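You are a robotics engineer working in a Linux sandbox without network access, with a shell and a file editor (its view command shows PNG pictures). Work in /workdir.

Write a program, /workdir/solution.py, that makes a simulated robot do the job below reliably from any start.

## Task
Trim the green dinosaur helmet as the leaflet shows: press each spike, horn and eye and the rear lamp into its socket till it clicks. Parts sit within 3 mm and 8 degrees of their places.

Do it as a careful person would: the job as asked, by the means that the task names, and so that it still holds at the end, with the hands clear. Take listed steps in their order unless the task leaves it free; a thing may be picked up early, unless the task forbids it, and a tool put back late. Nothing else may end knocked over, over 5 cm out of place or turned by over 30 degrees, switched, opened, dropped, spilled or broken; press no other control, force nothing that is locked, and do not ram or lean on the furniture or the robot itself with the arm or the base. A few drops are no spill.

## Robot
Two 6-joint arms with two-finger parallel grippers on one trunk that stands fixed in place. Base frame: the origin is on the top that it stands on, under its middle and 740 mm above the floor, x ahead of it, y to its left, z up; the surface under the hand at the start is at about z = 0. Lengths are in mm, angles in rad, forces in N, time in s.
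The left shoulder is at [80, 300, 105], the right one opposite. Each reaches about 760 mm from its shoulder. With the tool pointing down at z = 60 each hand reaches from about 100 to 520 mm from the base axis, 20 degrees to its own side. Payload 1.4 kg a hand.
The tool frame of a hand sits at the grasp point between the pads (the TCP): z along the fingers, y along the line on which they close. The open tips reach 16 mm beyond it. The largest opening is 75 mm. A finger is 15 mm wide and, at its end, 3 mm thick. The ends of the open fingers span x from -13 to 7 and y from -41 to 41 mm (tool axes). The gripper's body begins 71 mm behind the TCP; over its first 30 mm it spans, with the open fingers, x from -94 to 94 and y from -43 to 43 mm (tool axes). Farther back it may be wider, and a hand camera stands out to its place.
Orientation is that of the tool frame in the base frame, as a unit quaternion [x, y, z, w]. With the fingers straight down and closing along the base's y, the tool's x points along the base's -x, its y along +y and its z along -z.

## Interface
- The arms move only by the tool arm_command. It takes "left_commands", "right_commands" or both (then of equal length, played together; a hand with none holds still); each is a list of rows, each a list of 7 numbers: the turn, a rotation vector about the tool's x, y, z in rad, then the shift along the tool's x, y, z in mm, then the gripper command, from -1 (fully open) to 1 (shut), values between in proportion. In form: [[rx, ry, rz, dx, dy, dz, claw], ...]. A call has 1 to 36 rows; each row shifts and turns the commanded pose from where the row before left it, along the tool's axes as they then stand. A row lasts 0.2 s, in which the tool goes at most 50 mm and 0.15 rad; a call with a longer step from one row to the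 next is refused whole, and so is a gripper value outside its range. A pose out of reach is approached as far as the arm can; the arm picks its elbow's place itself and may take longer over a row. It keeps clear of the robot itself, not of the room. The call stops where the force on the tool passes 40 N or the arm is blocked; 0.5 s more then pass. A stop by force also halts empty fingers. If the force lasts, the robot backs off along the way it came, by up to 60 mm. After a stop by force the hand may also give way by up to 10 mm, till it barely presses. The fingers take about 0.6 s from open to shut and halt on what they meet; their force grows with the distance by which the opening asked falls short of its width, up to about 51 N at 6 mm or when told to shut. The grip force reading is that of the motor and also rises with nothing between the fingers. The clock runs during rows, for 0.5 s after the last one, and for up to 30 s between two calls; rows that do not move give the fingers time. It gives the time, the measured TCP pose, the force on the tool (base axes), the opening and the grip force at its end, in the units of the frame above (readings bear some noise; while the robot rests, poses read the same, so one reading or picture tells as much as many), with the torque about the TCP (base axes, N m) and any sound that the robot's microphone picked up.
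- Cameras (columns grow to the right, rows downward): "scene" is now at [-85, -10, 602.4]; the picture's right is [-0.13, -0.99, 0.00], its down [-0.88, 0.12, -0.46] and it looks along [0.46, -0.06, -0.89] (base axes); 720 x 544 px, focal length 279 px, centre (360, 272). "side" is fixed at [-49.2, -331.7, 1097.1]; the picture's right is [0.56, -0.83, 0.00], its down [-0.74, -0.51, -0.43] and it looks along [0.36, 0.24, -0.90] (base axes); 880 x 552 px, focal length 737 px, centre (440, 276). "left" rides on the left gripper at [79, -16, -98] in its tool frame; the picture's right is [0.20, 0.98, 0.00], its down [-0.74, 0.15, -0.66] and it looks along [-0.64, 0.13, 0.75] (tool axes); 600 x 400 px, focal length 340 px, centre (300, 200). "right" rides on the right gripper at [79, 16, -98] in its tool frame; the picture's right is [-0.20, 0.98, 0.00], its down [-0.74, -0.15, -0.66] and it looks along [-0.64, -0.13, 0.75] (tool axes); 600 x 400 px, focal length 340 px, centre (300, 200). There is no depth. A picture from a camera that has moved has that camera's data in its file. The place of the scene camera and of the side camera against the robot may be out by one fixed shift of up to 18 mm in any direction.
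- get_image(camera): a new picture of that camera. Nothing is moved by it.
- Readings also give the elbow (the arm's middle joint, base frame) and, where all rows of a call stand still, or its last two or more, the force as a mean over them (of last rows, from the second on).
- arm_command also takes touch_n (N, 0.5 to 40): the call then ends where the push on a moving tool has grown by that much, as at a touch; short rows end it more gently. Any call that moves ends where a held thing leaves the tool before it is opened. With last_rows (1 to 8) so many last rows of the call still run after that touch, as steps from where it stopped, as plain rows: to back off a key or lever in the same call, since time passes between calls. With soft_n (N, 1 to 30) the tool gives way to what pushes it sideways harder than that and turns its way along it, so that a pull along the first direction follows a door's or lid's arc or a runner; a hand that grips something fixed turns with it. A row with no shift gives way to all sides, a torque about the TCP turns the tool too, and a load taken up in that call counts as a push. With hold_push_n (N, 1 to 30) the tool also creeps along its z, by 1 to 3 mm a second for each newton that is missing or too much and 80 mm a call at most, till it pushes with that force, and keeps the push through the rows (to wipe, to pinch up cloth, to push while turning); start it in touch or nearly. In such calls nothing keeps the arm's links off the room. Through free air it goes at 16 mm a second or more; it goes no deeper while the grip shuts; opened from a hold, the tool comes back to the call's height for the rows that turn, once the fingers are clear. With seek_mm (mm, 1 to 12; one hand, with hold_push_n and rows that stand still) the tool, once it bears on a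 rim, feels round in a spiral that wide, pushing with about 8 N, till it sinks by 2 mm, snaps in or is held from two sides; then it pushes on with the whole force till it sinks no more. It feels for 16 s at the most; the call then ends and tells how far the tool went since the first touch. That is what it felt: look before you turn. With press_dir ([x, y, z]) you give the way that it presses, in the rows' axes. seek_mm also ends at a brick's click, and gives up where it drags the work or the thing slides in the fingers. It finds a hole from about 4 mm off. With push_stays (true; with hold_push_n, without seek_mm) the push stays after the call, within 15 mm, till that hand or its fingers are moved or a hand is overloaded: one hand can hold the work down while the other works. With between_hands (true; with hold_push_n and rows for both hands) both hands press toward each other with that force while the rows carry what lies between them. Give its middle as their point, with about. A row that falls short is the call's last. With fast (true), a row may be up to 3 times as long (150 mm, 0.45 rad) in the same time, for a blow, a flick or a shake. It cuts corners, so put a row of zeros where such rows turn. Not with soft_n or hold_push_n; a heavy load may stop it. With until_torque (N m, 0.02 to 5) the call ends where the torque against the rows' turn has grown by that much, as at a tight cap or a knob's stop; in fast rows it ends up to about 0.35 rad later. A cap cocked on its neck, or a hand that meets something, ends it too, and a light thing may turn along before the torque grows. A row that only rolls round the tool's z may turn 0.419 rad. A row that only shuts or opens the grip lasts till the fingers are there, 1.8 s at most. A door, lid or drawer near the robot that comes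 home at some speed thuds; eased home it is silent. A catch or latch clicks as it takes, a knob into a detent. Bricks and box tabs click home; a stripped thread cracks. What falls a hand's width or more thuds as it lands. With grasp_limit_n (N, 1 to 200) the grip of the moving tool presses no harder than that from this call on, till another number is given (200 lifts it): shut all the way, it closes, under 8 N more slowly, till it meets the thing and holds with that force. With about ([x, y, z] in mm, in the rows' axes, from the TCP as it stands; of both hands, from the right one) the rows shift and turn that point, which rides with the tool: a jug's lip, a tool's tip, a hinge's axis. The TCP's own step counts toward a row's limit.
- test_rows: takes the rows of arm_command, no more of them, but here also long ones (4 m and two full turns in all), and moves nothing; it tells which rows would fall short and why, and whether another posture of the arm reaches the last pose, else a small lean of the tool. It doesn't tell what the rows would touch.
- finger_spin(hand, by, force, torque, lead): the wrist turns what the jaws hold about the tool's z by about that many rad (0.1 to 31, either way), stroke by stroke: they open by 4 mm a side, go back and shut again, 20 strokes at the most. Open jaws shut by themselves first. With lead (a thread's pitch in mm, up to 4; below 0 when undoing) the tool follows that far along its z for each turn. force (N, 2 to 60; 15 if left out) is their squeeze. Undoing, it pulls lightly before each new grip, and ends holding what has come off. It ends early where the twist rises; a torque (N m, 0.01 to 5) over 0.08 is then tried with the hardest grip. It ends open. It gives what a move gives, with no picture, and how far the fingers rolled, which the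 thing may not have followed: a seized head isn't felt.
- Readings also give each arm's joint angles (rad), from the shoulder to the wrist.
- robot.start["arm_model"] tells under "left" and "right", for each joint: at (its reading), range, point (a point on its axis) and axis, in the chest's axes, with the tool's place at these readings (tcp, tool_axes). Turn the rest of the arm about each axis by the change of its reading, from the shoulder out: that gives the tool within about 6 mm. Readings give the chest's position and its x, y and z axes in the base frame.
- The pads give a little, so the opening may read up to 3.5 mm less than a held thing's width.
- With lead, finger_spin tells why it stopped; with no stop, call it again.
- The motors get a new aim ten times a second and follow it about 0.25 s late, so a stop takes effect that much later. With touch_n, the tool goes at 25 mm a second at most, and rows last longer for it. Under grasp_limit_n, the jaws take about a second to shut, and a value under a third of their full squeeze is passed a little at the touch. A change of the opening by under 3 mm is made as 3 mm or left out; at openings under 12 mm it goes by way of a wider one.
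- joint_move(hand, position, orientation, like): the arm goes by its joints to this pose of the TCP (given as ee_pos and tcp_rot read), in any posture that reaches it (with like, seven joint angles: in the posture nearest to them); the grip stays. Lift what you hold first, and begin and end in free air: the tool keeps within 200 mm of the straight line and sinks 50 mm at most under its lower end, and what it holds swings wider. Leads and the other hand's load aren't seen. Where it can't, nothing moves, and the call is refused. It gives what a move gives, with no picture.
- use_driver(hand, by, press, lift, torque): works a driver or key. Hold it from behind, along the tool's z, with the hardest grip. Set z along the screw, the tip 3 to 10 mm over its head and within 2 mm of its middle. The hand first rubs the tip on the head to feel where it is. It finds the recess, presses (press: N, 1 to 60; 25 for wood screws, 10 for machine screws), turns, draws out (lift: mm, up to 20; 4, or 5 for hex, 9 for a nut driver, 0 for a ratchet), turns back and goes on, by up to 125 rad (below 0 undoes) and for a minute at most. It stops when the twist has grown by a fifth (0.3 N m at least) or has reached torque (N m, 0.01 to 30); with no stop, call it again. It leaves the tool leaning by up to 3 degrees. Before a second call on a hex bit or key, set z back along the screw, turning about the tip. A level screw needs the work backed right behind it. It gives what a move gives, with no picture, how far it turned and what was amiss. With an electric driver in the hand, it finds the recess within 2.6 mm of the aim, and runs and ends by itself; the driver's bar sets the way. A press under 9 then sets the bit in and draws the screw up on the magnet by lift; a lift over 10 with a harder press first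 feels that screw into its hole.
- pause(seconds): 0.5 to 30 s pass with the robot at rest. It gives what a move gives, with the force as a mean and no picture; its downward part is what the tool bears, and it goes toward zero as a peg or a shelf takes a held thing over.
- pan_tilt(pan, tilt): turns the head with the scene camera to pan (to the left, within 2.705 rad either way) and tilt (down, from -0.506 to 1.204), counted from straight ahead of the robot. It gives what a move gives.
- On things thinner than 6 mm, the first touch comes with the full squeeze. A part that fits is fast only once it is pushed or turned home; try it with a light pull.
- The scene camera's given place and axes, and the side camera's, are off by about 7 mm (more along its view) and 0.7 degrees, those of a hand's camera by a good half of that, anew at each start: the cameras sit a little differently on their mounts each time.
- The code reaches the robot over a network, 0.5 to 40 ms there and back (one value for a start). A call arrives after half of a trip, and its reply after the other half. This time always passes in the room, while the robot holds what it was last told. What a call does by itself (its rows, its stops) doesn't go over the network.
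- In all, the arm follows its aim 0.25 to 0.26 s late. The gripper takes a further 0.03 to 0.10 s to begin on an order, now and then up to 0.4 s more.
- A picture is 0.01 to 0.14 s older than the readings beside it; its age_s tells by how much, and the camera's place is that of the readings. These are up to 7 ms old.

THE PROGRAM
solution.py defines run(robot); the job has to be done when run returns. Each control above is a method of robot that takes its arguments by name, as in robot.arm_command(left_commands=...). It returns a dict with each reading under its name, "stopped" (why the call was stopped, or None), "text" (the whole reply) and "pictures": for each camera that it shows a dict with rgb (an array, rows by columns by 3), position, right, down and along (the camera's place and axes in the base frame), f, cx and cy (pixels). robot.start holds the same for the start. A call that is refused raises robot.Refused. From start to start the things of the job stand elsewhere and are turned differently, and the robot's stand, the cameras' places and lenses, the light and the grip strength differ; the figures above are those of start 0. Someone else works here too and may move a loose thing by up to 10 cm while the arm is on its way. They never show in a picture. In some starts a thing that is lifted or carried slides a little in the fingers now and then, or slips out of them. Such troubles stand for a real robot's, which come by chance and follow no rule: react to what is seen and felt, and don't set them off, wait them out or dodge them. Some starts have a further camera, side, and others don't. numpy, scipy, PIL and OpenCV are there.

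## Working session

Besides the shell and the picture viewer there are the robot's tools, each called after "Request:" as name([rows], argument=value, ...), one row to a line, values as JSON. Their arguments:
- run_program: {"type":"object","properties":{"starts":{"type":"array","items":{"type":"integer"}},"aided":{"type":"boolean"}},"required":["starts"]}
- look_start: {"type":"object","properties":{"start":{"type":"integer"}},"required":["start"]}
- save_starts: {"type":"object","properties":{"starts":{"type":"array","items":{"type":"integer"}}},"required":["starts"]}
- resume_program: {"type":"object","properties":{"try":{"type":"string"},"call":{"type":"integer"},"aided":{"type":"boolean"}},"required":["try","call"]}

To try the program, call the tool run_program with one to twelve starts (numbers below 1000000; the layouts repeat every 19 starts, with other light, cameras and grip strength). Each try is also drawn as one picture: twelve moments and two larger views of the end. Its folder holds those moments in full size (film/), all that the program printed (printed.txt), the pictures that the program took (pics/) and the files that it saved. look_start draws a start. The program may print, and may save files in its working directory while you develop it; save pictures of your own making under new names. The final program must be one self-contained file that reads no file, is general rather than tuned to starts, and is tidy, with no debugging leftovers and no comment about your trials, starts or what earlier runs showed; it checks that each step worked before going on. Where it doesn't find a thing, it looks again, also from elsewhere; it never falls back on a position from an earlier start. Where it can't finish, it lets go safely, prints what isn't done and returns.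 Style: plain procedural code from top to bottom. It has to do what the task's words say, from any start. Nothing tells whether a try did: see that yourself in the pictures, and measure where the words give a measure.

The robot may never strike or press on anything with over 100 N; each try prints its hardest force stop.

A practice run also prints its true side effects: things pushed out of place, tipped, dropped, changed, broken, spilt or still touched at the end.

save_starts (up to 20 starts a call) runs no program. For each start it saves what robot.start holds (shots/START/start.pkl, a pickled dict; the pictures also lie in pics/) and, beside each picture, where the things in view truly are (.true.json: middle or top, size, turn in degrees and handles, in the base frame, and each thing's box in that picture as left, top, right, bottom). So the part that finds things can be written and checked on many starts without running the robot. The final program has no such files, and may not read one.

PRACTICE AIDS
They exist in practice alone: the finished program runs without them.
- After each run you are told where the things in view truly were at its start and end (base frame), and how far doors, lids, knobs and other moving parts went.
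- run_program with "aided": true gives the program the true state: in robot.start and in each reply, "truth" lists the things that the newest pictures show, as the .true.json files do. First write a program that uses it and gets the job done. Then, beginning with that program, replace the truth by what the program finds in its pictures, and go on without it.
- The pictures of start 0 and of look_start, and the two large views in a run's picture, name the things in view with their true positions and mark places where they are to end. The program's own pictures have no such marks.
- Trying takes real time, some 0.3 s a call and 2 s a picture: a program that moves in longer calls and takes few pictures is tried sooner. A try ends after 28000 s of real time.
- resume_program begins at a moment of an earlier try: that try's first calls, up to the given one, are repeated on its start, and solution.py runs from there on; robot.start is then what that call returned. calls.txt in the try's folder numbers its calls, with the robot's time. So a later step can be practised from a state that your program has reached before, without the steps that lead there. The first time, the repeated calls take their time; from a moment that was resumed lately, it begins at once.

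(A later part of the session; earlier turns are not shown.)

```bash
cd /workdir; cat src/s3_room.py src/s4_motion.py
```

```text
# ---------------------------------------------------------------- clearance
# The arm is a set of balls (x, y, z, radius) whose radii include a safety margin.

FINGER_LEVELS = [(15.5, -4, 3.0), (10, -9, 3.5), (-1, -18.5, 5.7), (-11, -28, 8.0), (-33, -47, 16.0),
                 (-54, -84, 25.0), (-64, -94, 25.0)]
FINGER_FRONT = 7.0
GRIPPER_BALLS = np.r_[np.c_[grid((-82, -57, -32, -7), (-30, 0, 30), (-83,)), np.full(12, 18)],
                      [(-44, 0, z, 37) for z in (-115, -145, -175)],
                      [(x, 0, z, r) for x, z, r in ((5, -130, 16), (30, -122, 17), (55, -114, 20), (84, -105, 22))]]
FAR = 40.0


def finger_section(z):
    """Back edge and thickness of a finger at that depth."""
    depth, back, thickness = np.array(FINGER_LEVELS[::-1]).T
    return np.interp(z, depth, back), np.interp(z, depth, thickness)


def finger_balls():
    balls = []
    for z in (14, 9.5, 4, -3, -12, -24, -38, -56):
        back, thickness = finger_section(z)
        radius = thickness / 2
        balls += [(x, radius, z, radius + 0.8 + (14 - z) * 0.05)
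                  for x in np.linspace(FINGER_FRONT - radius, back + radius, 3 if z > 5 else 4)]
    return np.array(balls)


FINGER_BALLS = finger_balls()


def hand_shape(opening):
    """The fingers and the palm as the hand's own camera sees them."""
    levels = [grid((back, FINGER_FRONT), (opening / 2, opening / 2 + thick), (z,)) for z, back, thick in FINGER_LEVELS]
    pieces = [solid(np.vstack(levels[first:last]) * (1, side, 1), paint)
              for first, last, paint in ((0, 4, 'black'), (3, 5, None), (4, 7, None)) for side in (1, -1)]
    return pieces + [solid(box((-94, -60, -90), (6, 60, -64)))]


def hand_balls(side, opening):
    finger = FINGER_BALLS + (0, opening / 2, 0, 0)
    gripper = GRIPPER_BALLS.copy()
    gripper[:, 1] -= side * 0.2 * np.maximum(gripper[:, 0], 0)
    return np.r_[finger, finger * (1, -1, 1, 1), gripper]


def arm_balls(side, q, tool_balls):
    """Middles and radii of the balls of an arm, from the tool's to those of the upper arm."""
    T, links = forward(side, q)
    blend = [(0, 0, 0, 1), (0, 0, 0.5, 0.5)] + [(0, t, 1 - t, 0) for t in np.linspace(0, 1, 6)]
    blend += [(t, 1 - t, 0, 0) for t in (0.2, 0.42)]
    radii = [46, 46, 46, 42, 42, 46, 52, 56, 50, 46]
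    return np.concatenate([apply(T, tool_balls[:, :3]), blend @ links], -2), np.r_[tool_balls[:, 3], radii]


def clearance(middles, radii, obstacles, far=FAR, table=True):
    """Least gap between each set of balls and the table or the obstacles, up to far."""
    flat = middles.reshape(-1, 3).astype(np.float32)
    radius = np.broadcast_to(radii, middles.shape[:-1]).ravel().astype(np.float32)
    gaps = np.minimum(flat[:, 2] - radius if table else np.full(len(flat), far), far)
    x, y, z, reach = *np.ascontiguousarray(flat.T), radius + far
    for thing in obstacles:
        for piece in solids(thing.shape):
            placed = apply(thing.T, piece.points)
            low, high = placed.min(0), placed.max(0)
            near = np.flatnonzero(z - reach < high[2])
            for axis, values in enumerate((x, y)):
                near = near[abs(values[near] - (low + high)[axis] / 2) < (high - low)[axis] / 2 + reach[near]]
            if len(near):
                normals = (piece.normals @ thing.T[:3, :3].T).astype(np.float32)
                levels = (piece.reach + normals @ thing.T[:3, 3]).astype(np.float32)
                gaps[near] = np.minimum(gaps[near], (normals @ flat[near].T - levels[:, None]).max(0) - radius[near])
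    return gaps.reshape(middles.shape[:-1]).min(-1)


def arm_clearance(arm, q, tool_balls, obstacles, far=FAR):
    """As clearance, for an arm at these true joint angles; its hand must also keep off its own links."""
    middles, radii = arm_balls(arm.side, q, tool_balls)
    tips = [1, len(FINGER_BALLS) + 1, 2 * len(FINGER_BALLS) + len(GRIPPER_BALLS) - 1]
    own = norm(middles[..., tips, None, :] - middles[..., None, -7:, :]) - radii[tips, None] - radii[-7:]
    return np.minimum(clearance(middles, radii, obstacles, far), own.min((-1, -2)) - 10)


def arm_body(arm, q, margin):
    """An arm as an obstacle."""
    middles, radii = arm_balls(arm.side, q, hand_balls(arm.side, 75.0))
    middles, radii = np.r_[middles, [arm_root(arm.side)]], np.r_[radii, 50.0] + margin
    skin = middles[:, None] + radii[:, None, None] * AROUND
    groups = [skin[:-18], skin[-18:-15], skin[-15:-11], skin[-11:-8], skin[-9:-3], skin[-4:]]
    return body([solid(group.reshape(-1, 3)) for group in groups], np.eye(4))


def surroundings(cell, without=None):
    return [thing for thing in cell.fixtures + cell.parts if thing is not without and thing.T is not None]


def other_arm(cell, arm):
    return cell.arms[arm is cell.arms[0]]


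# ---------------------------------------------------------------- the arms as they truly stand
# arm.q is the reading and arm.aim what the motors were told. arm.errors holds the joints' offsets, the step of the
# camera on its mount and the joints' sag; arm.drift is what the latest picture added for the present neighbourhood.

PARK = np.array([-0.6, -0.35, 1.55, 1.0, np.pi / 2, 0.0])
JOINT_LEVERS = np.array([420.0, 440.0, 360.0, 260.0, 190.0, 130.0])
FRICTION_LAG = np.radians([0.25, 0.6, 0.55, 0.55, 0.45, 0.35])
ROOM = 16.0


def new_arm(name, reply):
    arm = Record(name=name, side=SIDES[name], errors=np.zeros(18), drift=np.eye(4), claw=-1.0, held=None, sights=[],
                 lag=np.array([-FRICTION_LAG, FRICTION_LAG]), aim=None)
    take_reading(arm, reply)
    return arm


def take_reading(arm, reply):
    arm.q = np.delete(np.array(reply[arm.name + '_joint angles'], float), 2)
    arm.opening = reply[arm.name + '_grip_width']


def gravity_torques(side, q):
    """Rough torque of the arm's own weight about each joint, in N m."""
    T, links = forward(side, q)
    shoulder, elbow, bend, wrist = np.moveaxis(links, -2, 0)
    masses = [(1.3, (shoulder + elbow) / 2), (1.3, (elbow + bend) / 2), (0.7, (bend + wrist) / 2),
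              (0.7, apply(T, (-40, 0, -100)))]
    swing = rot(EZ, -side * q[..., 0])
    lean_axis = side * (swing @ rot(EY, q[..., 1:4].sum(-1) - np.pi))[..., 0]
    joints = [(shoulder, swing[..., 1], 0), (elbow, swing[..., 1], 1), (bend, swing[..., 1], 2),
              (wrist, lean_axis, 3), (wrist, -side * T[..., :3, 2], 3)]
    torques = [sum(0.00981 * mass * (np.cross(middle - point, -EZ) * axis).sum(-1) for mass, middle in masses[first:])
               for point, axis, first in joints]
    return np.stack([0 * torques[0]] + torques, -1)


def joint_errors(side, q, errors):
    return errors[..., :6] + errors[..., 12:] * gravity_torques(side, q)


def true_joints(arm):
    return arm.q + joint_errors(arm.side, arm.q, arm.errors)


def tool_pose(arm):
    return arm.drift @ forward(arm.side, true_joints(arm))[0]


def joint_margin(arm, q):
    q = q - arm.errors[:6]
    return np.nan_to_num(np.minimum(q - JOINT_LOW, JOINT_HIGH - q).min(-1), nan=-1.0)


def joints_for(arm, T):
    """True joint angles for a tool pose, kept within the joints' ranges."""
    q = inverse(arm.side, inv(arm.drift) @ T)
    return np.clip(q, JOINT_LOW + arm.errors[:6] + 0.015, JOINT_HIGH + arm.errors[:6] - 0.015)


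def readings_for(arm, q):
    return q - joint_errors(arm.side, q - arm.errors[:6], arm.errors)


def tool_balls(arm):
    """The balls of the hand as it is now, with what it holds."""
    balls = hand_balls(arm.side, arm.opening)
    if arm.held is None:
        return balls
    points = apply(arm.in_hand, arm.held.kind.probes)
    return np.r_[balls, np.c_[points, np.full(len(points), 1.0)]]


# ---------------------------------------------------------------- moving

def note(cell, reply):
    for arm in cell.arms:
        take_reading(arm, reply)
    cell.clicked = cell.clicked or 'snap' in reply['text'] or 'click' in reply['text']
    return reply


def take_up(cell, arm):
    """Make the motors' aim known by aiming at where the arm is."""
    q = np.clip(arm.q, JOINT_LOW + 0.01, JOINT_HIGH - 0.01)
    T = forward(arm.side, q)[0]
    note(cell, cell.robot.joint_move(hand=arm.name, position=T[:3, 3].tolist(), like=np.insert(q, 2, 0).tolist(),
                                     orientation=Rotation.from_matrix(T[:3, :3]).as_quat().tolist()))
    arm.aim = q


def send(cell, arm, aims, **options):
    """Lead the motors through these joint aims, one a row."""
    if arm.aim is None:
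        take_up(cell, arm)
    aims = np.clip(aims, JOINT_LOW + 0.002, JOINT_HIGH - 0.002)
    for first in range(0, len(aims), 36):
        poses = forward(arm.side, np.r_[[arm.aim], aims[first:first + 36]])[0]
        steps = inv(poses[:-1]) @ poses[1:]
        rows = np.c_[rotvec(steps[:, :3, :3]), steps[:, :3, 3], np.full(len(steps), arm.claw)]
        reply = note(cell, cell.robot.arm_command(**{arm.name + '_commands': rows.tolist()}, **options))
        arm.aim = aims[first:first + 36][-1]
        if reply['stopped']:
            arm.aim = None
            raise Setback(f"the {arm.name} arm was stopped: {reply['stopped']}")


def in_rows(side, path, pace):
    """Thin a dense joint path out to one point a row, with at most the given steps and gentle ends."""
    poses = forward(side, path)[0]
    moves = step_between(poses[:-1], poses[1:])
    lengths = np.maximum(norm(moves[:, 3:]), 330 * norm(moves[:, :3])) + 1e-9
    along = np.r_[0, np.cumsum(lengths)]
    pace = np.broadcast_to(pace, along.shape).copy()
    pace[[0, -1]] = np.minimum(pace[[0, -1]], 6.0)
    pace = np.sqrt((pace ** 2 + 30 * abs(along[:, None] - along)).min(1))
    rows = np.r_[0, np.cumsum(lengths * 2 / (pace[:-1] + pace[1:]))]
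    marks = np.linspace(0, rows[-1], int(rows[-1]) + 2)[1:]
    return np.stack([np.interp(marks, rows, joint) for joint in path.T], 1)


def follow(cell, arm, path, pace):
    """Move through true joint angles, leading each joint by as much as its friction holds it back."""
    if arm.aim is None:
        take_up(cell, arm)
    start = arm.q
    goals = in_rows(arm.side, np.r_[[start], readings_for(arm, path)], np.r_[np.ravel(pace)[0], np.broadcast_to(pace, len(path))])
    aims, reached, aim = [], start, arm.aim
    for goal in goals:
        moving = abs(goal - reached) * JOINT_LEVERS > 0.15
        aim = np.where(moving, goal + np.where(goal > reached, arm.lag[1], arm.lag[0]), aim)
        reached = np.where(moving, goal, reached)
        aims.append(aim)
    send(cell, arm, aims)


def joint_line(a, b):
    return np.linspace(a, b, int(norm((b - a) * JOINT_LEVERS) / 10) + 2)[1:]


def way_out(arm, T, up, balls, obstacles):
    """Joint path from a pose straight along up till there is room all round, and the gaps on it."""
    path = joints_for(arm, shifted(T, np.arange(0, 100, 4.0)[:, None] * up))
    path = path[np.cumsum(np.isnan(path).any(1)) == 0]
    if not len(path):
        raise Setback('a pose is out of reach')
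    gaps = arm_clearance(arm, path, balls, obstacles)
    usable = np.cumsum(gaps < min(gaps[0], 0.0) - 3.0) == 0
    last = np.argmax(np.minimum(gaps, ROOM + 4) * usable - 1e3 * ~usable)
    return path[:last + 1], gaps[:last + 1]


def way_between(cell, arm, start, goal, balls, obstacles):
    """Short joint path between two free postures, by way of raised and random ones."""
    need = min(ROOM, *arm_clearance(arm, np.array([start, goal]), balls, obstacles)) - 1.5
    ends = forward(arm.side, np.array([start, goal]))[0]
    raised = joints_for(arm, shifted(ends[:, None], np.array([40, 90, 160, 250])[:, None] * EZ)).reshape(-1, 6)
    folded = [np.r_[end[0], lift, PARK[2:4], end[4:]] for end in (start, (start + goal) / 2, goal) for lift in (-0.35, 0.1)]
    nodes = np.r_[[start, goal], raised, folded]
    for extra in (0, 40, 120):
        between = start + cell.random.uniform(0, 1, (extra, 1)) * (goal - start)
        nodes = np.r_[nodes, between + cell.random.normal((0, -0.3, 0, -0.1, 0, 0), 0.35, (extra, 6))]
        nodes = nodes[(joint_margin(arm, nodes) > 0.01) | (np.arange(len(nodes)) < 2)]
        nodes = nodes[arm_clearance(arm, nodes, balls, obstacles) > need]
        lengths = norm((nodes[:, None] - nodes) * JOINT_LEVERS) + 30
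        checked = set()
        for _ in range(150):
            previous = shortest_path(lengths, indices=0, return_predecessors=True)[1]
            if previous[1] < 0:
                break
            stops = [1]
            while stops[0] != 0:
                stops.insert(0, previous[stops[0]])
            for a, b in set(zip(stops, stops[1:])) - checked:
                checked.add((a, b))
                if arm_clearance(arm, joint_line(nodes[a], nodes[b]), balls, obstacles, ROOM).min() < need:
                    lengths[a, b] = lengths[b, a] = np.inf
            if all(np.isfinite(lengths[a, b]) for a, b in zip(stops, stops[1:])):
                return np.vstack([joint_line(nodes[a], nodes[b]) for a, b in zip(stops, stops[1:])])
    raise Setback(f'no free way for the {arm.name} arm')


def travel(cell, arm, goal, up=EZ):
    """Move to true joint angles round all obstacles, leaving along arm.way_up and arriving against up."""
    other = other_arm(cell, arm)
    obstacles = surroundings(cell, arm.held) + [arm_body(other, true_joints(other), 20.0)]
    balls = tool_balls(arm)
    leaving = way_out(arm, tool_pose(arm), getattr(arm, 'way_up', EZ), balls, obstacles)[0]
    arm.drift = np.eye(4)
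    arriving = way_out(arm, forward(arm.side, goal)[0], up, balls, obstacles)[0][::-1]
    path = np.r_[leaving, way_between(cell, arm, leaving[-1], arriving[0], balls, obstacles), arriving]
    arm.way_up = up
    follow(cell, arm, path, np.clip(1.3 * arm_clearance(arm, path, balls, obstacles), 9.0, 42.0))


def park(cell, arm):
    if norm((true_joints(arm) - PARK) * JOINT_LEVERS) > 60:
        travel(cell, arm, PARK)


def set_opening(cell, arm, opening):
    arm.claw = float(np.clip(1 - opening / 37.5, -1, 1))
    if arm.aim is None:
        take_up(cell, arm)
    send(cell, arm, [arm.aim])
```

```bash
cd /workdir; cat src/s5_plan.py src/s6_views.py src/s7_match.py src/s8_calibrate.py
```

```text
# ---------------------------------------------------------------- grips and regrips
# A grip is a tool pose in the part's frame. A station is a place where a part rests between two grips.

JOINT_STIFFNESS = np.array([80.0, 80.0, 80.0, 40.0, 10.0, 10.0]) * 1000
FINGER_GAP, HOVER, PUSH = 3.5, 24.0, 22.0


def grips_of(kind):
    """Grips all round the closing axis; a positive pitch swings the camera toward the peg."""
    pitches = np.radians(np.r_[np.arange(-60, 91, 5), np.arange(100, 300, 10)])
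    poses, widths, costs, pitch_of, firm = [], [], [], [], []
    for (axis, width, face), pitch in itertools.product(kind.pinches, pitches):
        about_peg = pose(rot(EZ, np.pi / 2 * axis[0]))
        R = rot(EY, -pitch) @ DOWN
        points = np.insert(face, 1, 0, axis=1)
        local = (points - points.mean(0)) @ R
        for depth in np.arange(2, 24, 2.5):
            options = []
            for aside in np.arange(-8, 7, 2):
                x, _, z = (local + (aside, 0, depth)).T
                inside = (z < 15) & (x < FINGER_FRONT - 0.5) & (x > np.maximum(finger_section(z)[0], -13) + 0.5)
                share = inside.sum() / min(len(face), 48)
                if share > 0.5:
                    options.append((2.5 * max(1 - share, 0) + abs(face[inside, 0].mean()) / 5 + abs(aside) / 50, aside))
            if options:
                cost, aside = min(options)
                poses.append(about_peg @ pose(R, points.mean(0) - R @ (aside, 0, depth)))
                widths.append(width)
                costs.append(cost)
                pitch_of.append(pitch)
                firm.append(len(face) > 30 or kind.round)
    return Record(T=np.array(poses), width=np.array(widths), cost=np.array(costs), pitch=np.array(pitch_of),
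                  firm=np.array(firm))


def symmetries(kind):
    count = 24 if kind.round else 2
    return pose(rot(EZ, np.arange(count) * 2 * np.pi / count))


def resting(kind, R, place):
    """Pose of a part that rests in that attitude on a level surface, its middle over the place."""
    middle = R @ (0, 0, (kind.height - PEG) / 2)
    lowest = (corners(kind.shape) @ np.swapaxes(R, -1, -2))[..., 2].min(-1)
    return pose(R, place - np.stack([middle[..., 0], middle[..., 1], lowest], -1))


def push_angles(arm, q, point, force):
    """How far the joints have to be asked beyond q to press at that point with that force."""
    moment = np.cross(point - forward(arm.side, q)[0][..., :3, 3], force)
    wrench = np.concatenate([moment, np.broadcast_to(force, moment.shape)], -1)
    return (wrench[..., None, :] @ jacobian(arm.side, q))[..., 0, :] / JOINT_STIFFNESS


def station_costs(arm, grips, chosen, stations, obstacles, pressing=False):
    """Cost of each chosen grip at each station and in each of its equivalent poses; infinite where it can't be."""
    poses, up = np.array([s.poses for s in stations]), np.array([s.up for s in stations])
    costs = np.full((len(stations), len(grips.T), poses.shape[1]), np.inf)
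    tools = poses[:, None] @ grips.T[chosen][None, :, None]
    heights = tools[..., 2, :] @ np.array([(84, 0, -105, 1), (-82, 0, -60, 1), (1.5, 0, 15, 1)]).T
    index = np.argwhere((heights > (21, 15, 1)).all(-1) & (tools[..., 2, 2] < 0.2))
    tools = tools[tuple(index.T)]
    index[:, 1] = np.flatnonzero(chosen)[index[:, 1]]
    q = np.stack([inverse(arm.side, tools), inverse(arm.side, shifted(tools, HOVER * up[index[:, 0]]))], 1)
    margin = joint_margin(arm, q).min(1)
    for width in np.unique(grips.width):
        keep = np.flatnonzero((margin > 0.03) & (grips.width[index[:, 1]] == width))
        balls = hand_balls(arm.side, width + 2 * FINGER_GAP)
        gap = clearance(*arm_balls(arm.side, q[keep, 0], balls), obstacles, far=6.0)
        keep, gap = keep[gap > 0], gap[gap > 0]
        gap = np.minimum(gap, clearance(*arm_balls(arm.side, q[keep, 1], balls), obstacles, far=6.0))
        keep, gap = keep[gap > 0], gap[gap > 0]
        slack = margin[keep]
        if pressing and len(keep):
            seat = poses[index[keep, 0], 0, :3, 3]
            pressed = q[keep, 0] + push_angles(arm, q[keep, 0], seat, -PUSH * up[index[keep, 0]])
            slack = np.minimum(slack, joint_margin(arm, pressed) + 0.03)
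        cost = 0.8 * (1 - gap / 6) ** 2 + 1.5 * np.maximum(1 - slack / 0.2, 0) ** 2 + 0.3 * abs(q[keep, 0, 4] - np.pi / 2) ** 2
        cost += np.maximum(1.0 - q[keep, 0, 2], 0)
        costs[tuple(index[keep].T)] = np.where(slack > 0.02, cost, np.inf)
    return costs


def station(kind, T, role, up=EZ, toll=0.0):
    return Record(poses=T @ symmetries(kind), up=up, role=role, toll=toll)


def hole_stations(cell, part):
    """The free large holes of the trays, with the part turned in several ways."""
    others = [p.T[:3, 3] for p in cell.parts if p is not part] + [(1e4, 0, 0)]
    yaws = [0.0] if part.kind.round else np.arange(12) * np.pi / 12
    holes = [apply(tray.T, hole) for tray in cell.trays for hole in tray.holes]
    return [station(part.kind, pose(rot(EZ, yaw), hole), 'hole', toll=2.0)
            for hole in holes if norm(others - hole).min() > 35 for yaw in yaws]


def table_stations(cell, part, obstacles):
    """Open spots on the table, with the part lying in several directions."""
    spots = grid(np.arange(140, 520, 20), np.arange(-640, 420, 20), (0,))
    room = clearance(spots[:, None] + 150 * EZ * np.array([[0.8]]), 0.0, [], far=150)
    room = np.min([clearance(spots[:, None] + (0, 0, z), 0.0, obstacles, far=120, table=False) for z in (8, 150)], 0)
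    chosen = []
    for favourite in [(190, 0), (190, -140), (200, 130), (330, 300), (500, 100), (230, -560), (480, -100)]:
        best = np.argmax(np.minimum(room, 90) - 0.25 * norm(spots[:, :2] - favourite))
        if room[best] > 50 and best not in chosen:
            chosen.append(best)
    return [station(part.kind, resting(part.kind, rot(EZ, yaw) @ R, spots[k]), 'table',
                    toll=4.0 if part.kind.round else 2.5)
            for k in chosen for R in part.kind.lying for yaw in np.arange(12) * np.pi / 6]


def plan_transfer(cell, part, socket):
    """The first leg of the cheapest way to bring the part into the socket, through as many regrips as needed."""
    kind, grips = part.kind, part.kind.grips
    obstacles = surroundings(cell, without=part)
    everything = np.ones(len(grips.T), bool)
    ends = [station(kind, part.T, 'start'), station(kind, socket, 'socket', up=socket[:3, 2])]
    first = np.array([station_costs(arm, grips, everything, ends[:1], obstacles)[0] for arm in cell.arms])
    last = np.array([station_costs(arm, grips, grips.firm, ends[1:], obstacles, True)[0] for arm in cell.arms])
    last += (0.6 * (grips.pitch - 0.45) ** 2 + grips.cost)[:, None]
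    ahead, between, costs = last.min(-1), [], np.zeros((2, 0) + first.shape[1:])
    legs = [(ahead, None)]
    for more in (None, hole_stations, table_stations):
        if more is not None:
            new = more(cell, part) if more is hole_stations else more(cell, part, obstacles)
            if not new:
                continue
            useful = everything if more is table_stations else abs(grips.pitch) < 1.1
            costs = np.concatenate([costs, [station_costs(arm, grips, useful, new, obstacles) for arm in cell.arms]], 1)
            between += new
        best, onward = costs.min(-1), last.min(-1)
        target = np.full(onward.shape, -1)
        for _ in range(3 if between else 0):
            remaining = (best + (onward + grips.cost)[:, None]).min((0, 2)) + [s.toll for s in between]
            through = best + remaining[:, None]
            better = through.min(1) < onward
            onward, target = np.where(better, through.min(1), onward), np.where(better, through.argmin(1), target)
        total = first.min(-1) + grips.cost + onward
        if total.min() < (3.0, 7.0, np.inf)[(more is not None) + (more is table_stations)]:
            a, g = np.unravel_index(total.argmin(), total.shape)
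            goal = ends[1] if target[a, g] < 0 else between[target[a, g]]
            goal_costs = last[a, g] if target[a, g] < 0 else costs[a, target[a, g], g]
            return Record(arm=cell.arms[a], grip=grips.T[g], width=grips.width[g], cost=total.min(), pitch=grips.pitch[g],
                          start=ends[0].poses[first[a, g].argmin()], goal=goal.poses[goal_costs.argmin()],
                          role=goal.role, up=goal.up)
    return None


# ---------------------------------------------------------------- pictures

def camera_mount(side, errors):
    right, down, along = [(0.2035 * side, 0.979, 0), (-0.738, 0.1535 * side, -0.657), (-0.6435, 0.134 * side, 0.754)]
    return nudged(frame((78.6, -16.3 * side, -98.0), along, right), errors[..., 6:12])


def camera_pose(side, q, errors):
    return forward(side, q + joint_errors(side, q, errors))[0] @ camera_mount(side, errors)


def hidden(eye, points, obstacles, margin=0.0, short=3.0, beyond=False):
    """Which points an obstacle hides from the eye (or, with beyond, also backs)."""
    blocked = np.zeros(len(points), bool)
    eye = np.broadcast_to(eye, points.shape)
    for thing in obstacles:
        local = inv(thing.T)
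        start, end = apply(local, eye), apply(local, points)
        for piece in solids(thing.shape):
            middle = (piece.points.min(0) + piece.points.max(0)) / 2
            near = norm(np.cross(middle - start, unit(end - start))) < norm(piece.points - middle).max() + margin
            if near.any():
                slope = (end - start)[near] @ piece.normals.T + 1e-9
                cross = (piece.reach + margin - start[near] @ piece.normals.T) / slope
                enter, leave = np.where(slope < 0, cross, 0).max(1), np.where(slope > 0, cross, 9).min(1)
                blocked[near] |= enter < np.minimum(leave, 9 if beyond else 1 - short / norm(end - start)[near])
    return blocked


def viewpoint(cell, arm, target, direction, distance, room=25.0, subject=None, liking=None):
    """True joint angles from which the hand's camera has a free sight of the target, from about that direction."""
    other = other_arm(cell, arm)
    obstacles = surroundings(cell, arm.held) + [arm_body(other, true_joints(other), 20.0)]
    directions = unit(unit(direction) + cell.random.normal(0, 1, (160, 3)) * np.linspace(0, 0.6, 160)[:, None])
    eyes = target + distance * cell.random.uniform(0.9, 1.15, (160, 1)) * directions
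    rim = np.r_[[(0, 0, 0)], 12 * np.eye(3), -12 * np.eye(3)[:2]]
    blocked = hidden(np.repeat(eyes, len(rim), 0), np.tile(target + rim, (len(eyes), 1)),
                     [thing for thing in obstacles if thing is not subject]).reshape(len(eyes), -1).mean(1)
    if subject is not None and subject is cell.helmet:
        blocked *= 0
    rolls = pose(rot(EZ, np.arange(20) * np.pi / 10) @ rot(EX, -0.3))
    cameras = frame(eyes, -directions, (1, 0.3, 0.01))[:, None] @ rolls
    q = inverse(arm.side, cameras @ inv(camera_mount(arm.side, arm.errors)))
    costs = (2.5 * norm(directions - unit(direction)) + 4 * blocked)[:, None]
    costs = costs + (norm((q - true_joints(arm)) * JOINT_LEVERS) / 1200 if liking is None else liking(q))
    costs = np.where((joint_margin(arm, q) > 0.08) & (eyes[:, None, 2] > 60), costs, np.inf).ravel()
    order = np.argsort(costs)[:np.isfinite(costs).sum()]
    for batch in np.array_split(order, len(order) // 150 + 1):
        candidates = q.reshape(-1, 6)[batch]
        free = arm_clearance(arm, candidates, tool_balls(arm), obstacles, room + 1) > room if len(batch) else []
        if np.any(free):
            return candidates[np.argmax(free)], costs[batch[np.argmax(free)]]
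    return None, np.inf


# ---------------------------------------------------------------- matching outlines to a picture
# Each paint has a mix of red, green and blue in which it is brighter than what surrounds it, and the step in
# that mix that makes a fair edge. Cream is so near to the table's colour that a step either way counts.

PAINTS = {'purple': ((0.3, -1.2, 0.8), 12), 'orange': ((1.0, -0.4, -0.9), 14), 'yellow': ((0.4, 0.6, -1.5), 14),
          'red': ((1.0, -1.2, -0.1), 12), 'white': ((-0.3, 0.0, 1.0), 7), 'black': ((-0.5, -0.4, -0.1), 12),
          'cream': ((0.4, 0.4, 0.2), 4), 'green': ((-0.9, 1.0, -0.1), 7), 'socket': ((0.5, -1.0, 0.5), 8),
          'vent': ((0.5, -1.0, 0.5), 8), 'blue': ((-1.0, 0.0, 0.8), 7), 'hole': ((0.0, -0.4, -0.6), 7),
          'paper': ((0.2, 0.2, 0.6), 10)}


def new_view(picture, C, cov, blockers):
    return Record(rgb=picture['rgb'].astype(np.float32), f=picture['f'], C=C, cov=cov, blockers=blockers, layers={},
                  centre=np.array([picture['cx'], picture['cy']]) - 0.5)


def project(view, points):
    local = apply(inv(view.C), points)
    return local[..., :2] / np.maximum(local[..., 2:], 1.0) * view.f + view.centre


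def in_picture(view, pixels, border=3):
    return ((pixels > border) & (pixels < np.array(view.rgb.shape[1::-1]) - 1 - border)).all(-1)


def on_level(view, pixels, z):
    """Where the rays through the pixels come down to that height."""
    rays = np.insert((np.asarray(pixels) - view.centre) / view.f, 2, 1.0, axis=-1) @ view.C[:3, :3].T
    return view.C[:3, 3] + rays * (z - view.C[2, 3]) / np.minimum(rays[..., 2:], -1e-3)


def sample(image, pixels):
    flat = pixels.reshape(-1, pixels.shape[-2], 2).astype(np.float32)
    values = cv2.remap(image, flat, None, cv2.INTER_LINEAR, borderMode=cv2.BORDER_REPLICATE)
    return values.reshape(pixels.shape[:-1] + image.shape[2:])


def edge_steps(view, paints, pixels, normals, reach):
    """How much the paint's mix drops across each pixel, in units of a fair edge."""
    steps = np.zeros(pixels.shape[:-1], np.float32)
    for paint in set(paints):
        mix, fair = PAINTS[paint]
        if (paint, reach) not in view.layers:
            view.layers[paint, reach] = cv2.GaussianBlur(view.rgb @ np.float32(mix) / fair, (0, 0), 0.2 + 0.5 * reach)
        layer, which = view.layers[paint, reach], paints == paint
        at, across = pixels[..., which, :], reach * normals[which]
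        step = sample(layer, at - across) - sample(layer, at + across)
        steps[..., which] = abs(step) if paint == 'cream' else step
    return steps


def outline(view, thing, T, spacing):
    """Points of a thing's visible outline, their outward directions in the picture and their paints."""
    eye = apply(inv(T), view.C[:3, 3])
    points, planes, paints = [np.zeros((0, 3))], [np.zeros((0, 3))], []
    for piece in thing.shape:
        if piece.paint is None or piece.facing is not None and unit(eye - piece.points[0]) @ piece.facing < 0.35:
            continue
        edges = piece.edges
        if piece.facing is None:
            edges = edges[(piece.faces @ np.append(eye, 1)).prod(1) < 0]
        a, b = edges[:, 0] - eye, edges[:, 1] - eye
        along = np.r_[0, np.cumsum(norm(unit(a) - unit(b))) * view.f]
        count = int(along[-1] / spacing) + 4 if len(edges) else 0
        edge, share = np.divmod(np.interp((np.arange(count) + 0.5) / max(count, 1) * along[-1], along, range(len(along))), 1)
        a, b = a[edge.astype(int)], b[edge.astype(int)]
        found, plane = eye + a + share[:, None] * (b - a), np.cross(a, b)
        plane *= np.sign(plane @ (eye - piece.points.mean(0)))[:, None]
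        keep = np.ones(count, bool)
        for other in solids(thing.shape) if piece.facing is None else []:
            if other is not piece:
                keep &= ~hidden(eye, found, [body([other], np.eye(4))], 0.3, 0.5, beyond=other.paint == piece.paint)
        points.append(found[keep])
        planes.append(plane[keep])
        paints += [piece.paint] * keep.sum()
    points, paints = apply(T, np.vstack(points)), np.array(paints)
    normals = unit((np.vstack(planes) @ T[:3, :3].T @ view.C[:3, :3])[:, :2])
    keep = in_picture(view, project(view, points))
    for other, margin in view.blockers:
        if other is not thing:
            keep[keep] = ~hidden(view.C[:3, 3], points[keep], [other], margin, 0.5 if margin > 0 else 4.0)
    return points[keep], normals[keep], paints[keep]


def pixel_slopes(view, T, points):
    """How the points' pixels move with a step of the thing's pose."""
    local = apply(inv(view.C), points)
    lens = np.concatenate([np.broadcast_to(np.eye(2), (len(points), 2, 2)), -local[:, :2, None] / local[:, 2:, None]], 2)
    moves = np.concatenate([-skew(points - T[:3, 3]), np.broadcast_to(np.eye(3), (len(points), 3, 3))], 2)
    return view.f / local[:, 2:, None] * lens @ view.C[:3, :3].T @ moves


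def support(steps):
    return steps / (1 + abs(steps))


def coarse_fit(view, thing, T, cov, random, samples):
    """Search the poses that the covariance allows, from coarse to fine; gives the best and its score."""
    points, normals, paints = outline(view, thing, T, 5.0)
    if len(points) < 8:
        return T, -1.0
    few = random.permutation(len(points))[:160]
    points, normals, paints = points[few], normals[few], paints[few]
    pixels, slopes = project(view, points), pixel_slopes(view, T, points) @ np.linalg.cholesky(cov)
    middle, shape = np.zeros(6), np.eye(6)
    for _ in range(6):
        blur = np.sqrt(((np.einsum('ni,nij->nj', normals, slopes) @ shape) ** 2).sum(1).mean())
        tries = middle + np.r_[[np.zeros(6)], random.normal(0, 1.2, (samples, 6))] @ shape.T
        moved = pixels + (tries @ slopes.reshape(-1, 6).T).reshape(len(tries), -1, 2)
        steps = edge_steps(view, paints, moved, normals, 2 if blur < 6 else 4 if blur < 14 else 8)
        scores = (support(steps / 2) * in_picture(view, moved, 0)).mean(1) - 0.004 * (tries ** 2).sum(1)
        best = tries[np.argsort(-scores)[:max(samples // 25, 10)]]
        middle, shape = best[:3].mean(0), np.linalg.cholesky(np.cov(best.T) + 0.15 * shape @ shape.T)
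        if blur < 2.0:
            break
    return nudged(T, np.linalg.cholesky(cov) @ best[0]), scores.max()


def fine_fit(view, thing, T, expected, cov):
    """Pull the outline onto the nearest edges; gives the pose, what the edges tell of it and how well they fit."""
    told, score = np.zeros((6, 6)), 0.0
    for turn, reach in enumerate((4.0, 3.0, 2.5, 2.0, 1.5, 1.5)):
        if turn % 2 == 0:
            points, normals, paints = outline(view, thing, T, 3.0)
            local = apply(inv(T), points)
        if len(points) < 12:
            return Record(T=expected, told=np.zeros((6, 6)), score=0.0, count=0)
        points = apply(T, local)
        offsets = np.arange(-reach - 1, reach + 1.1, 0.5)
        pixels = project(view, points) + offsets[:, None, None] * normals
        beside = normals[:, ::-1] * (1.2, -1.2)
        steps = edge_steps(view, paints, pixels + np.array([-1, 0, 1])[:, None, None, None] * beside, normals, 1).mean(0)
        before, here, after = steps[:-2], steps[1:-1], steps[2:]
        liking = support(here) * ((here >= before) & (here > after)) * np.exp(-0.5 * (offsets[1:-1, None] / reach) ** 2)
        at = liking.argmax(0), np.arange(len(points))
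        bend = np.minimum(before[at] - 2 * here[at] + after[at], -1e-6)
        misses = offsets[1:-1][at[0]] + 0.25 * np.clip((before[at] - after[at]) / bend, -2, 2)
        strength = np.where(liking[at] > 0, support(here[at]), 0)
        weights = strength ** 2 / (1 + (misses / (0.4 * reach)) ** 2) * min(1.0, 150 / len(points)) / 0.5 ** 2
        slopes = np.einsum('ni,nij->nj', normals, pixel_slopes(view, T, points))
        told, prior = slopes.T @ (slopes * weights[:, None]), np.linalg.inv(cov)
        T = nudged(T, np.linalg.solve(told + prior, slopes.T @ (weights * misses) + prior @ step_between(T, expected)))
        score = (strength * np.exp(-0.5 * misses ** 2)).mean()
    return Record(T=T, told=told, score=score, count=len(points))


def joint_spread(view, T, cov):
    arm = lever(T[:3, 3] - view.C[:3, 3])
    return cov + arm @ view.cov @ arm.T


def fit(view, thing, random, samples=300):
    """Where the picture shows a thing, taking the camera's pose as right."""
    cov = joint_spread(view, thing.T, thing.cov)
    rough = coarse_fit(view, thing, thing.T, cov, random, samples)[0]
    return fine_fit(view, thing, rough, thing.T, cov)


def adopt(view, thing, found, camera=True):
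    """Share what a fit found between the thing's pose and the camera's, by how unsure each was."""
    arm, cov = lever(thing.T[:3, 3] - view.C[:3, 3]), joint_spread(view, thing.T, thing.cov)
    gain = np.linalg.solve(np.eye(6) + found.told @ cov, found.told)
    thing.T = nudged(thing.T, thing.cov @ np.linalg.solve(cov, step_between(thing.T, found.T)))
    thing.cov = thing.cov - thing.cov @ gain @ thing.cov
    if camera:
        view.C = thing.T @ inv(found.T) @ view.C
        view.cov = view.cov - view.cov @ arm.T @ gain @ arm @ view.cov


# ---------------------------------------------------------------- calibration
# Every sight of the helmet or a tray ties an arm's readings to where its camera truly was.

ERRORS_USUAL = np.r_[np.zeros(12), 0, 0.0, 0.0, 0.0, 0.0, 0.0]
ERRORS_SPREAD = np.r_[[0.04] * 6, [0.008] * 3, [2.5] * 3, 1e-6, 0.003, 0.003, 0.01, 0.02, 0.02]
JOINT_PLAY = 0.002


def camera_slopes(arm, q):
    """Camera poses at these readings, and how they move with the arm's errors."""
    nudge = np.r_[[np.zeros(18)], np.diag(ERRORS_SPREAD * 1e-3)]
    poses = camera_pose(arm.side, q[..., None, :] + np.zeros((19, 1)), arm.errors + nudge)
    slopes = step_between(poses[..., :1, :, :], poses[..., 1:, :, :]) / (ERRORS_SPREAD[:, None] * 1e-3)
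    return poses[..., 0, :, :], np.swapaxes(slopes, -1, -2)


def play_spread(slopes):
    """What no calibration foretells about a camera's pose."""
    return JOINT_PLAY ** 2 * slopes[..., :6] @ np.swapaxes(slopes[..., :6], -1, -2) + spread(0.001, 0.4)


def calibrate(cell, rounds=2):
    """Fit both arms' errors and the poses of the helmet and the trays to all sights so far."""
    things = [cell.helmet] + cell.trays
    for _ in range(rounds):
        told = block_diag(*[np.diag(ERRORS_SPREAD ** -2)] * 2, *[np.linalg.inv(thing.first_cov) for thing in things])
        pull = told @ np.concatenate([ERRORS_USUAL - arm.errors for arm in cell.arms]
                                     + [step_between(thing.T, thing.first_T) for thing in things])
        for a, arm in enumerate(cell.arms):
            poses, slopes = camera_slopes(arm, np.array([sight.q for sight in arm.sights]).reshape(-1, 6))
            for sight, C, slope in zip(arm.sights, poses, slopes):
                t = [thing is sight.thing for thing in things].index(True)
                reach = lever(sight.thing.T[:3, 3] - C[:3, 3])
                miss = step_between(C @ sight.seen, sight.thing.T)
                weight = np.linalg.solve(np.eye(6) + sight.told @ reach @ play_spread(slope) @ reach.T, sight.told)
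                moves = np.zeros((6, len(told)))
                moves[:, 18 * a:18 * a + 18], moves[:, 36 + 6 * t:42 + 6 * t] = reach @ slope, -np.eye(6)
                sight.misfit, sight.miss = miss @ weight @ miss, miss
                if sight.fitted:
                    weight = weight / (1 + sight.misfit / 20)
                sight.fitted = True
                told += moves.T @ weight @ moves
                pull += moves.T @ weight @ miss
        step = np.linalg.solve(told, pull)
        for a, arm in enumerate(cell.arms):
            block = slice(18 * a, 18 * a + 18)
            arm.errors, arm.errors_cov = arm.errors + step[block], np.linalg.inv(told[block, block])
        for t, thing in enumerate(things):
            block = slice(36 + 6 * t, 42 + 6 * t)
            thing.T, thing.cov = nudged(thing.T, step[block]), np.linalg.inv(told[block, block])
```

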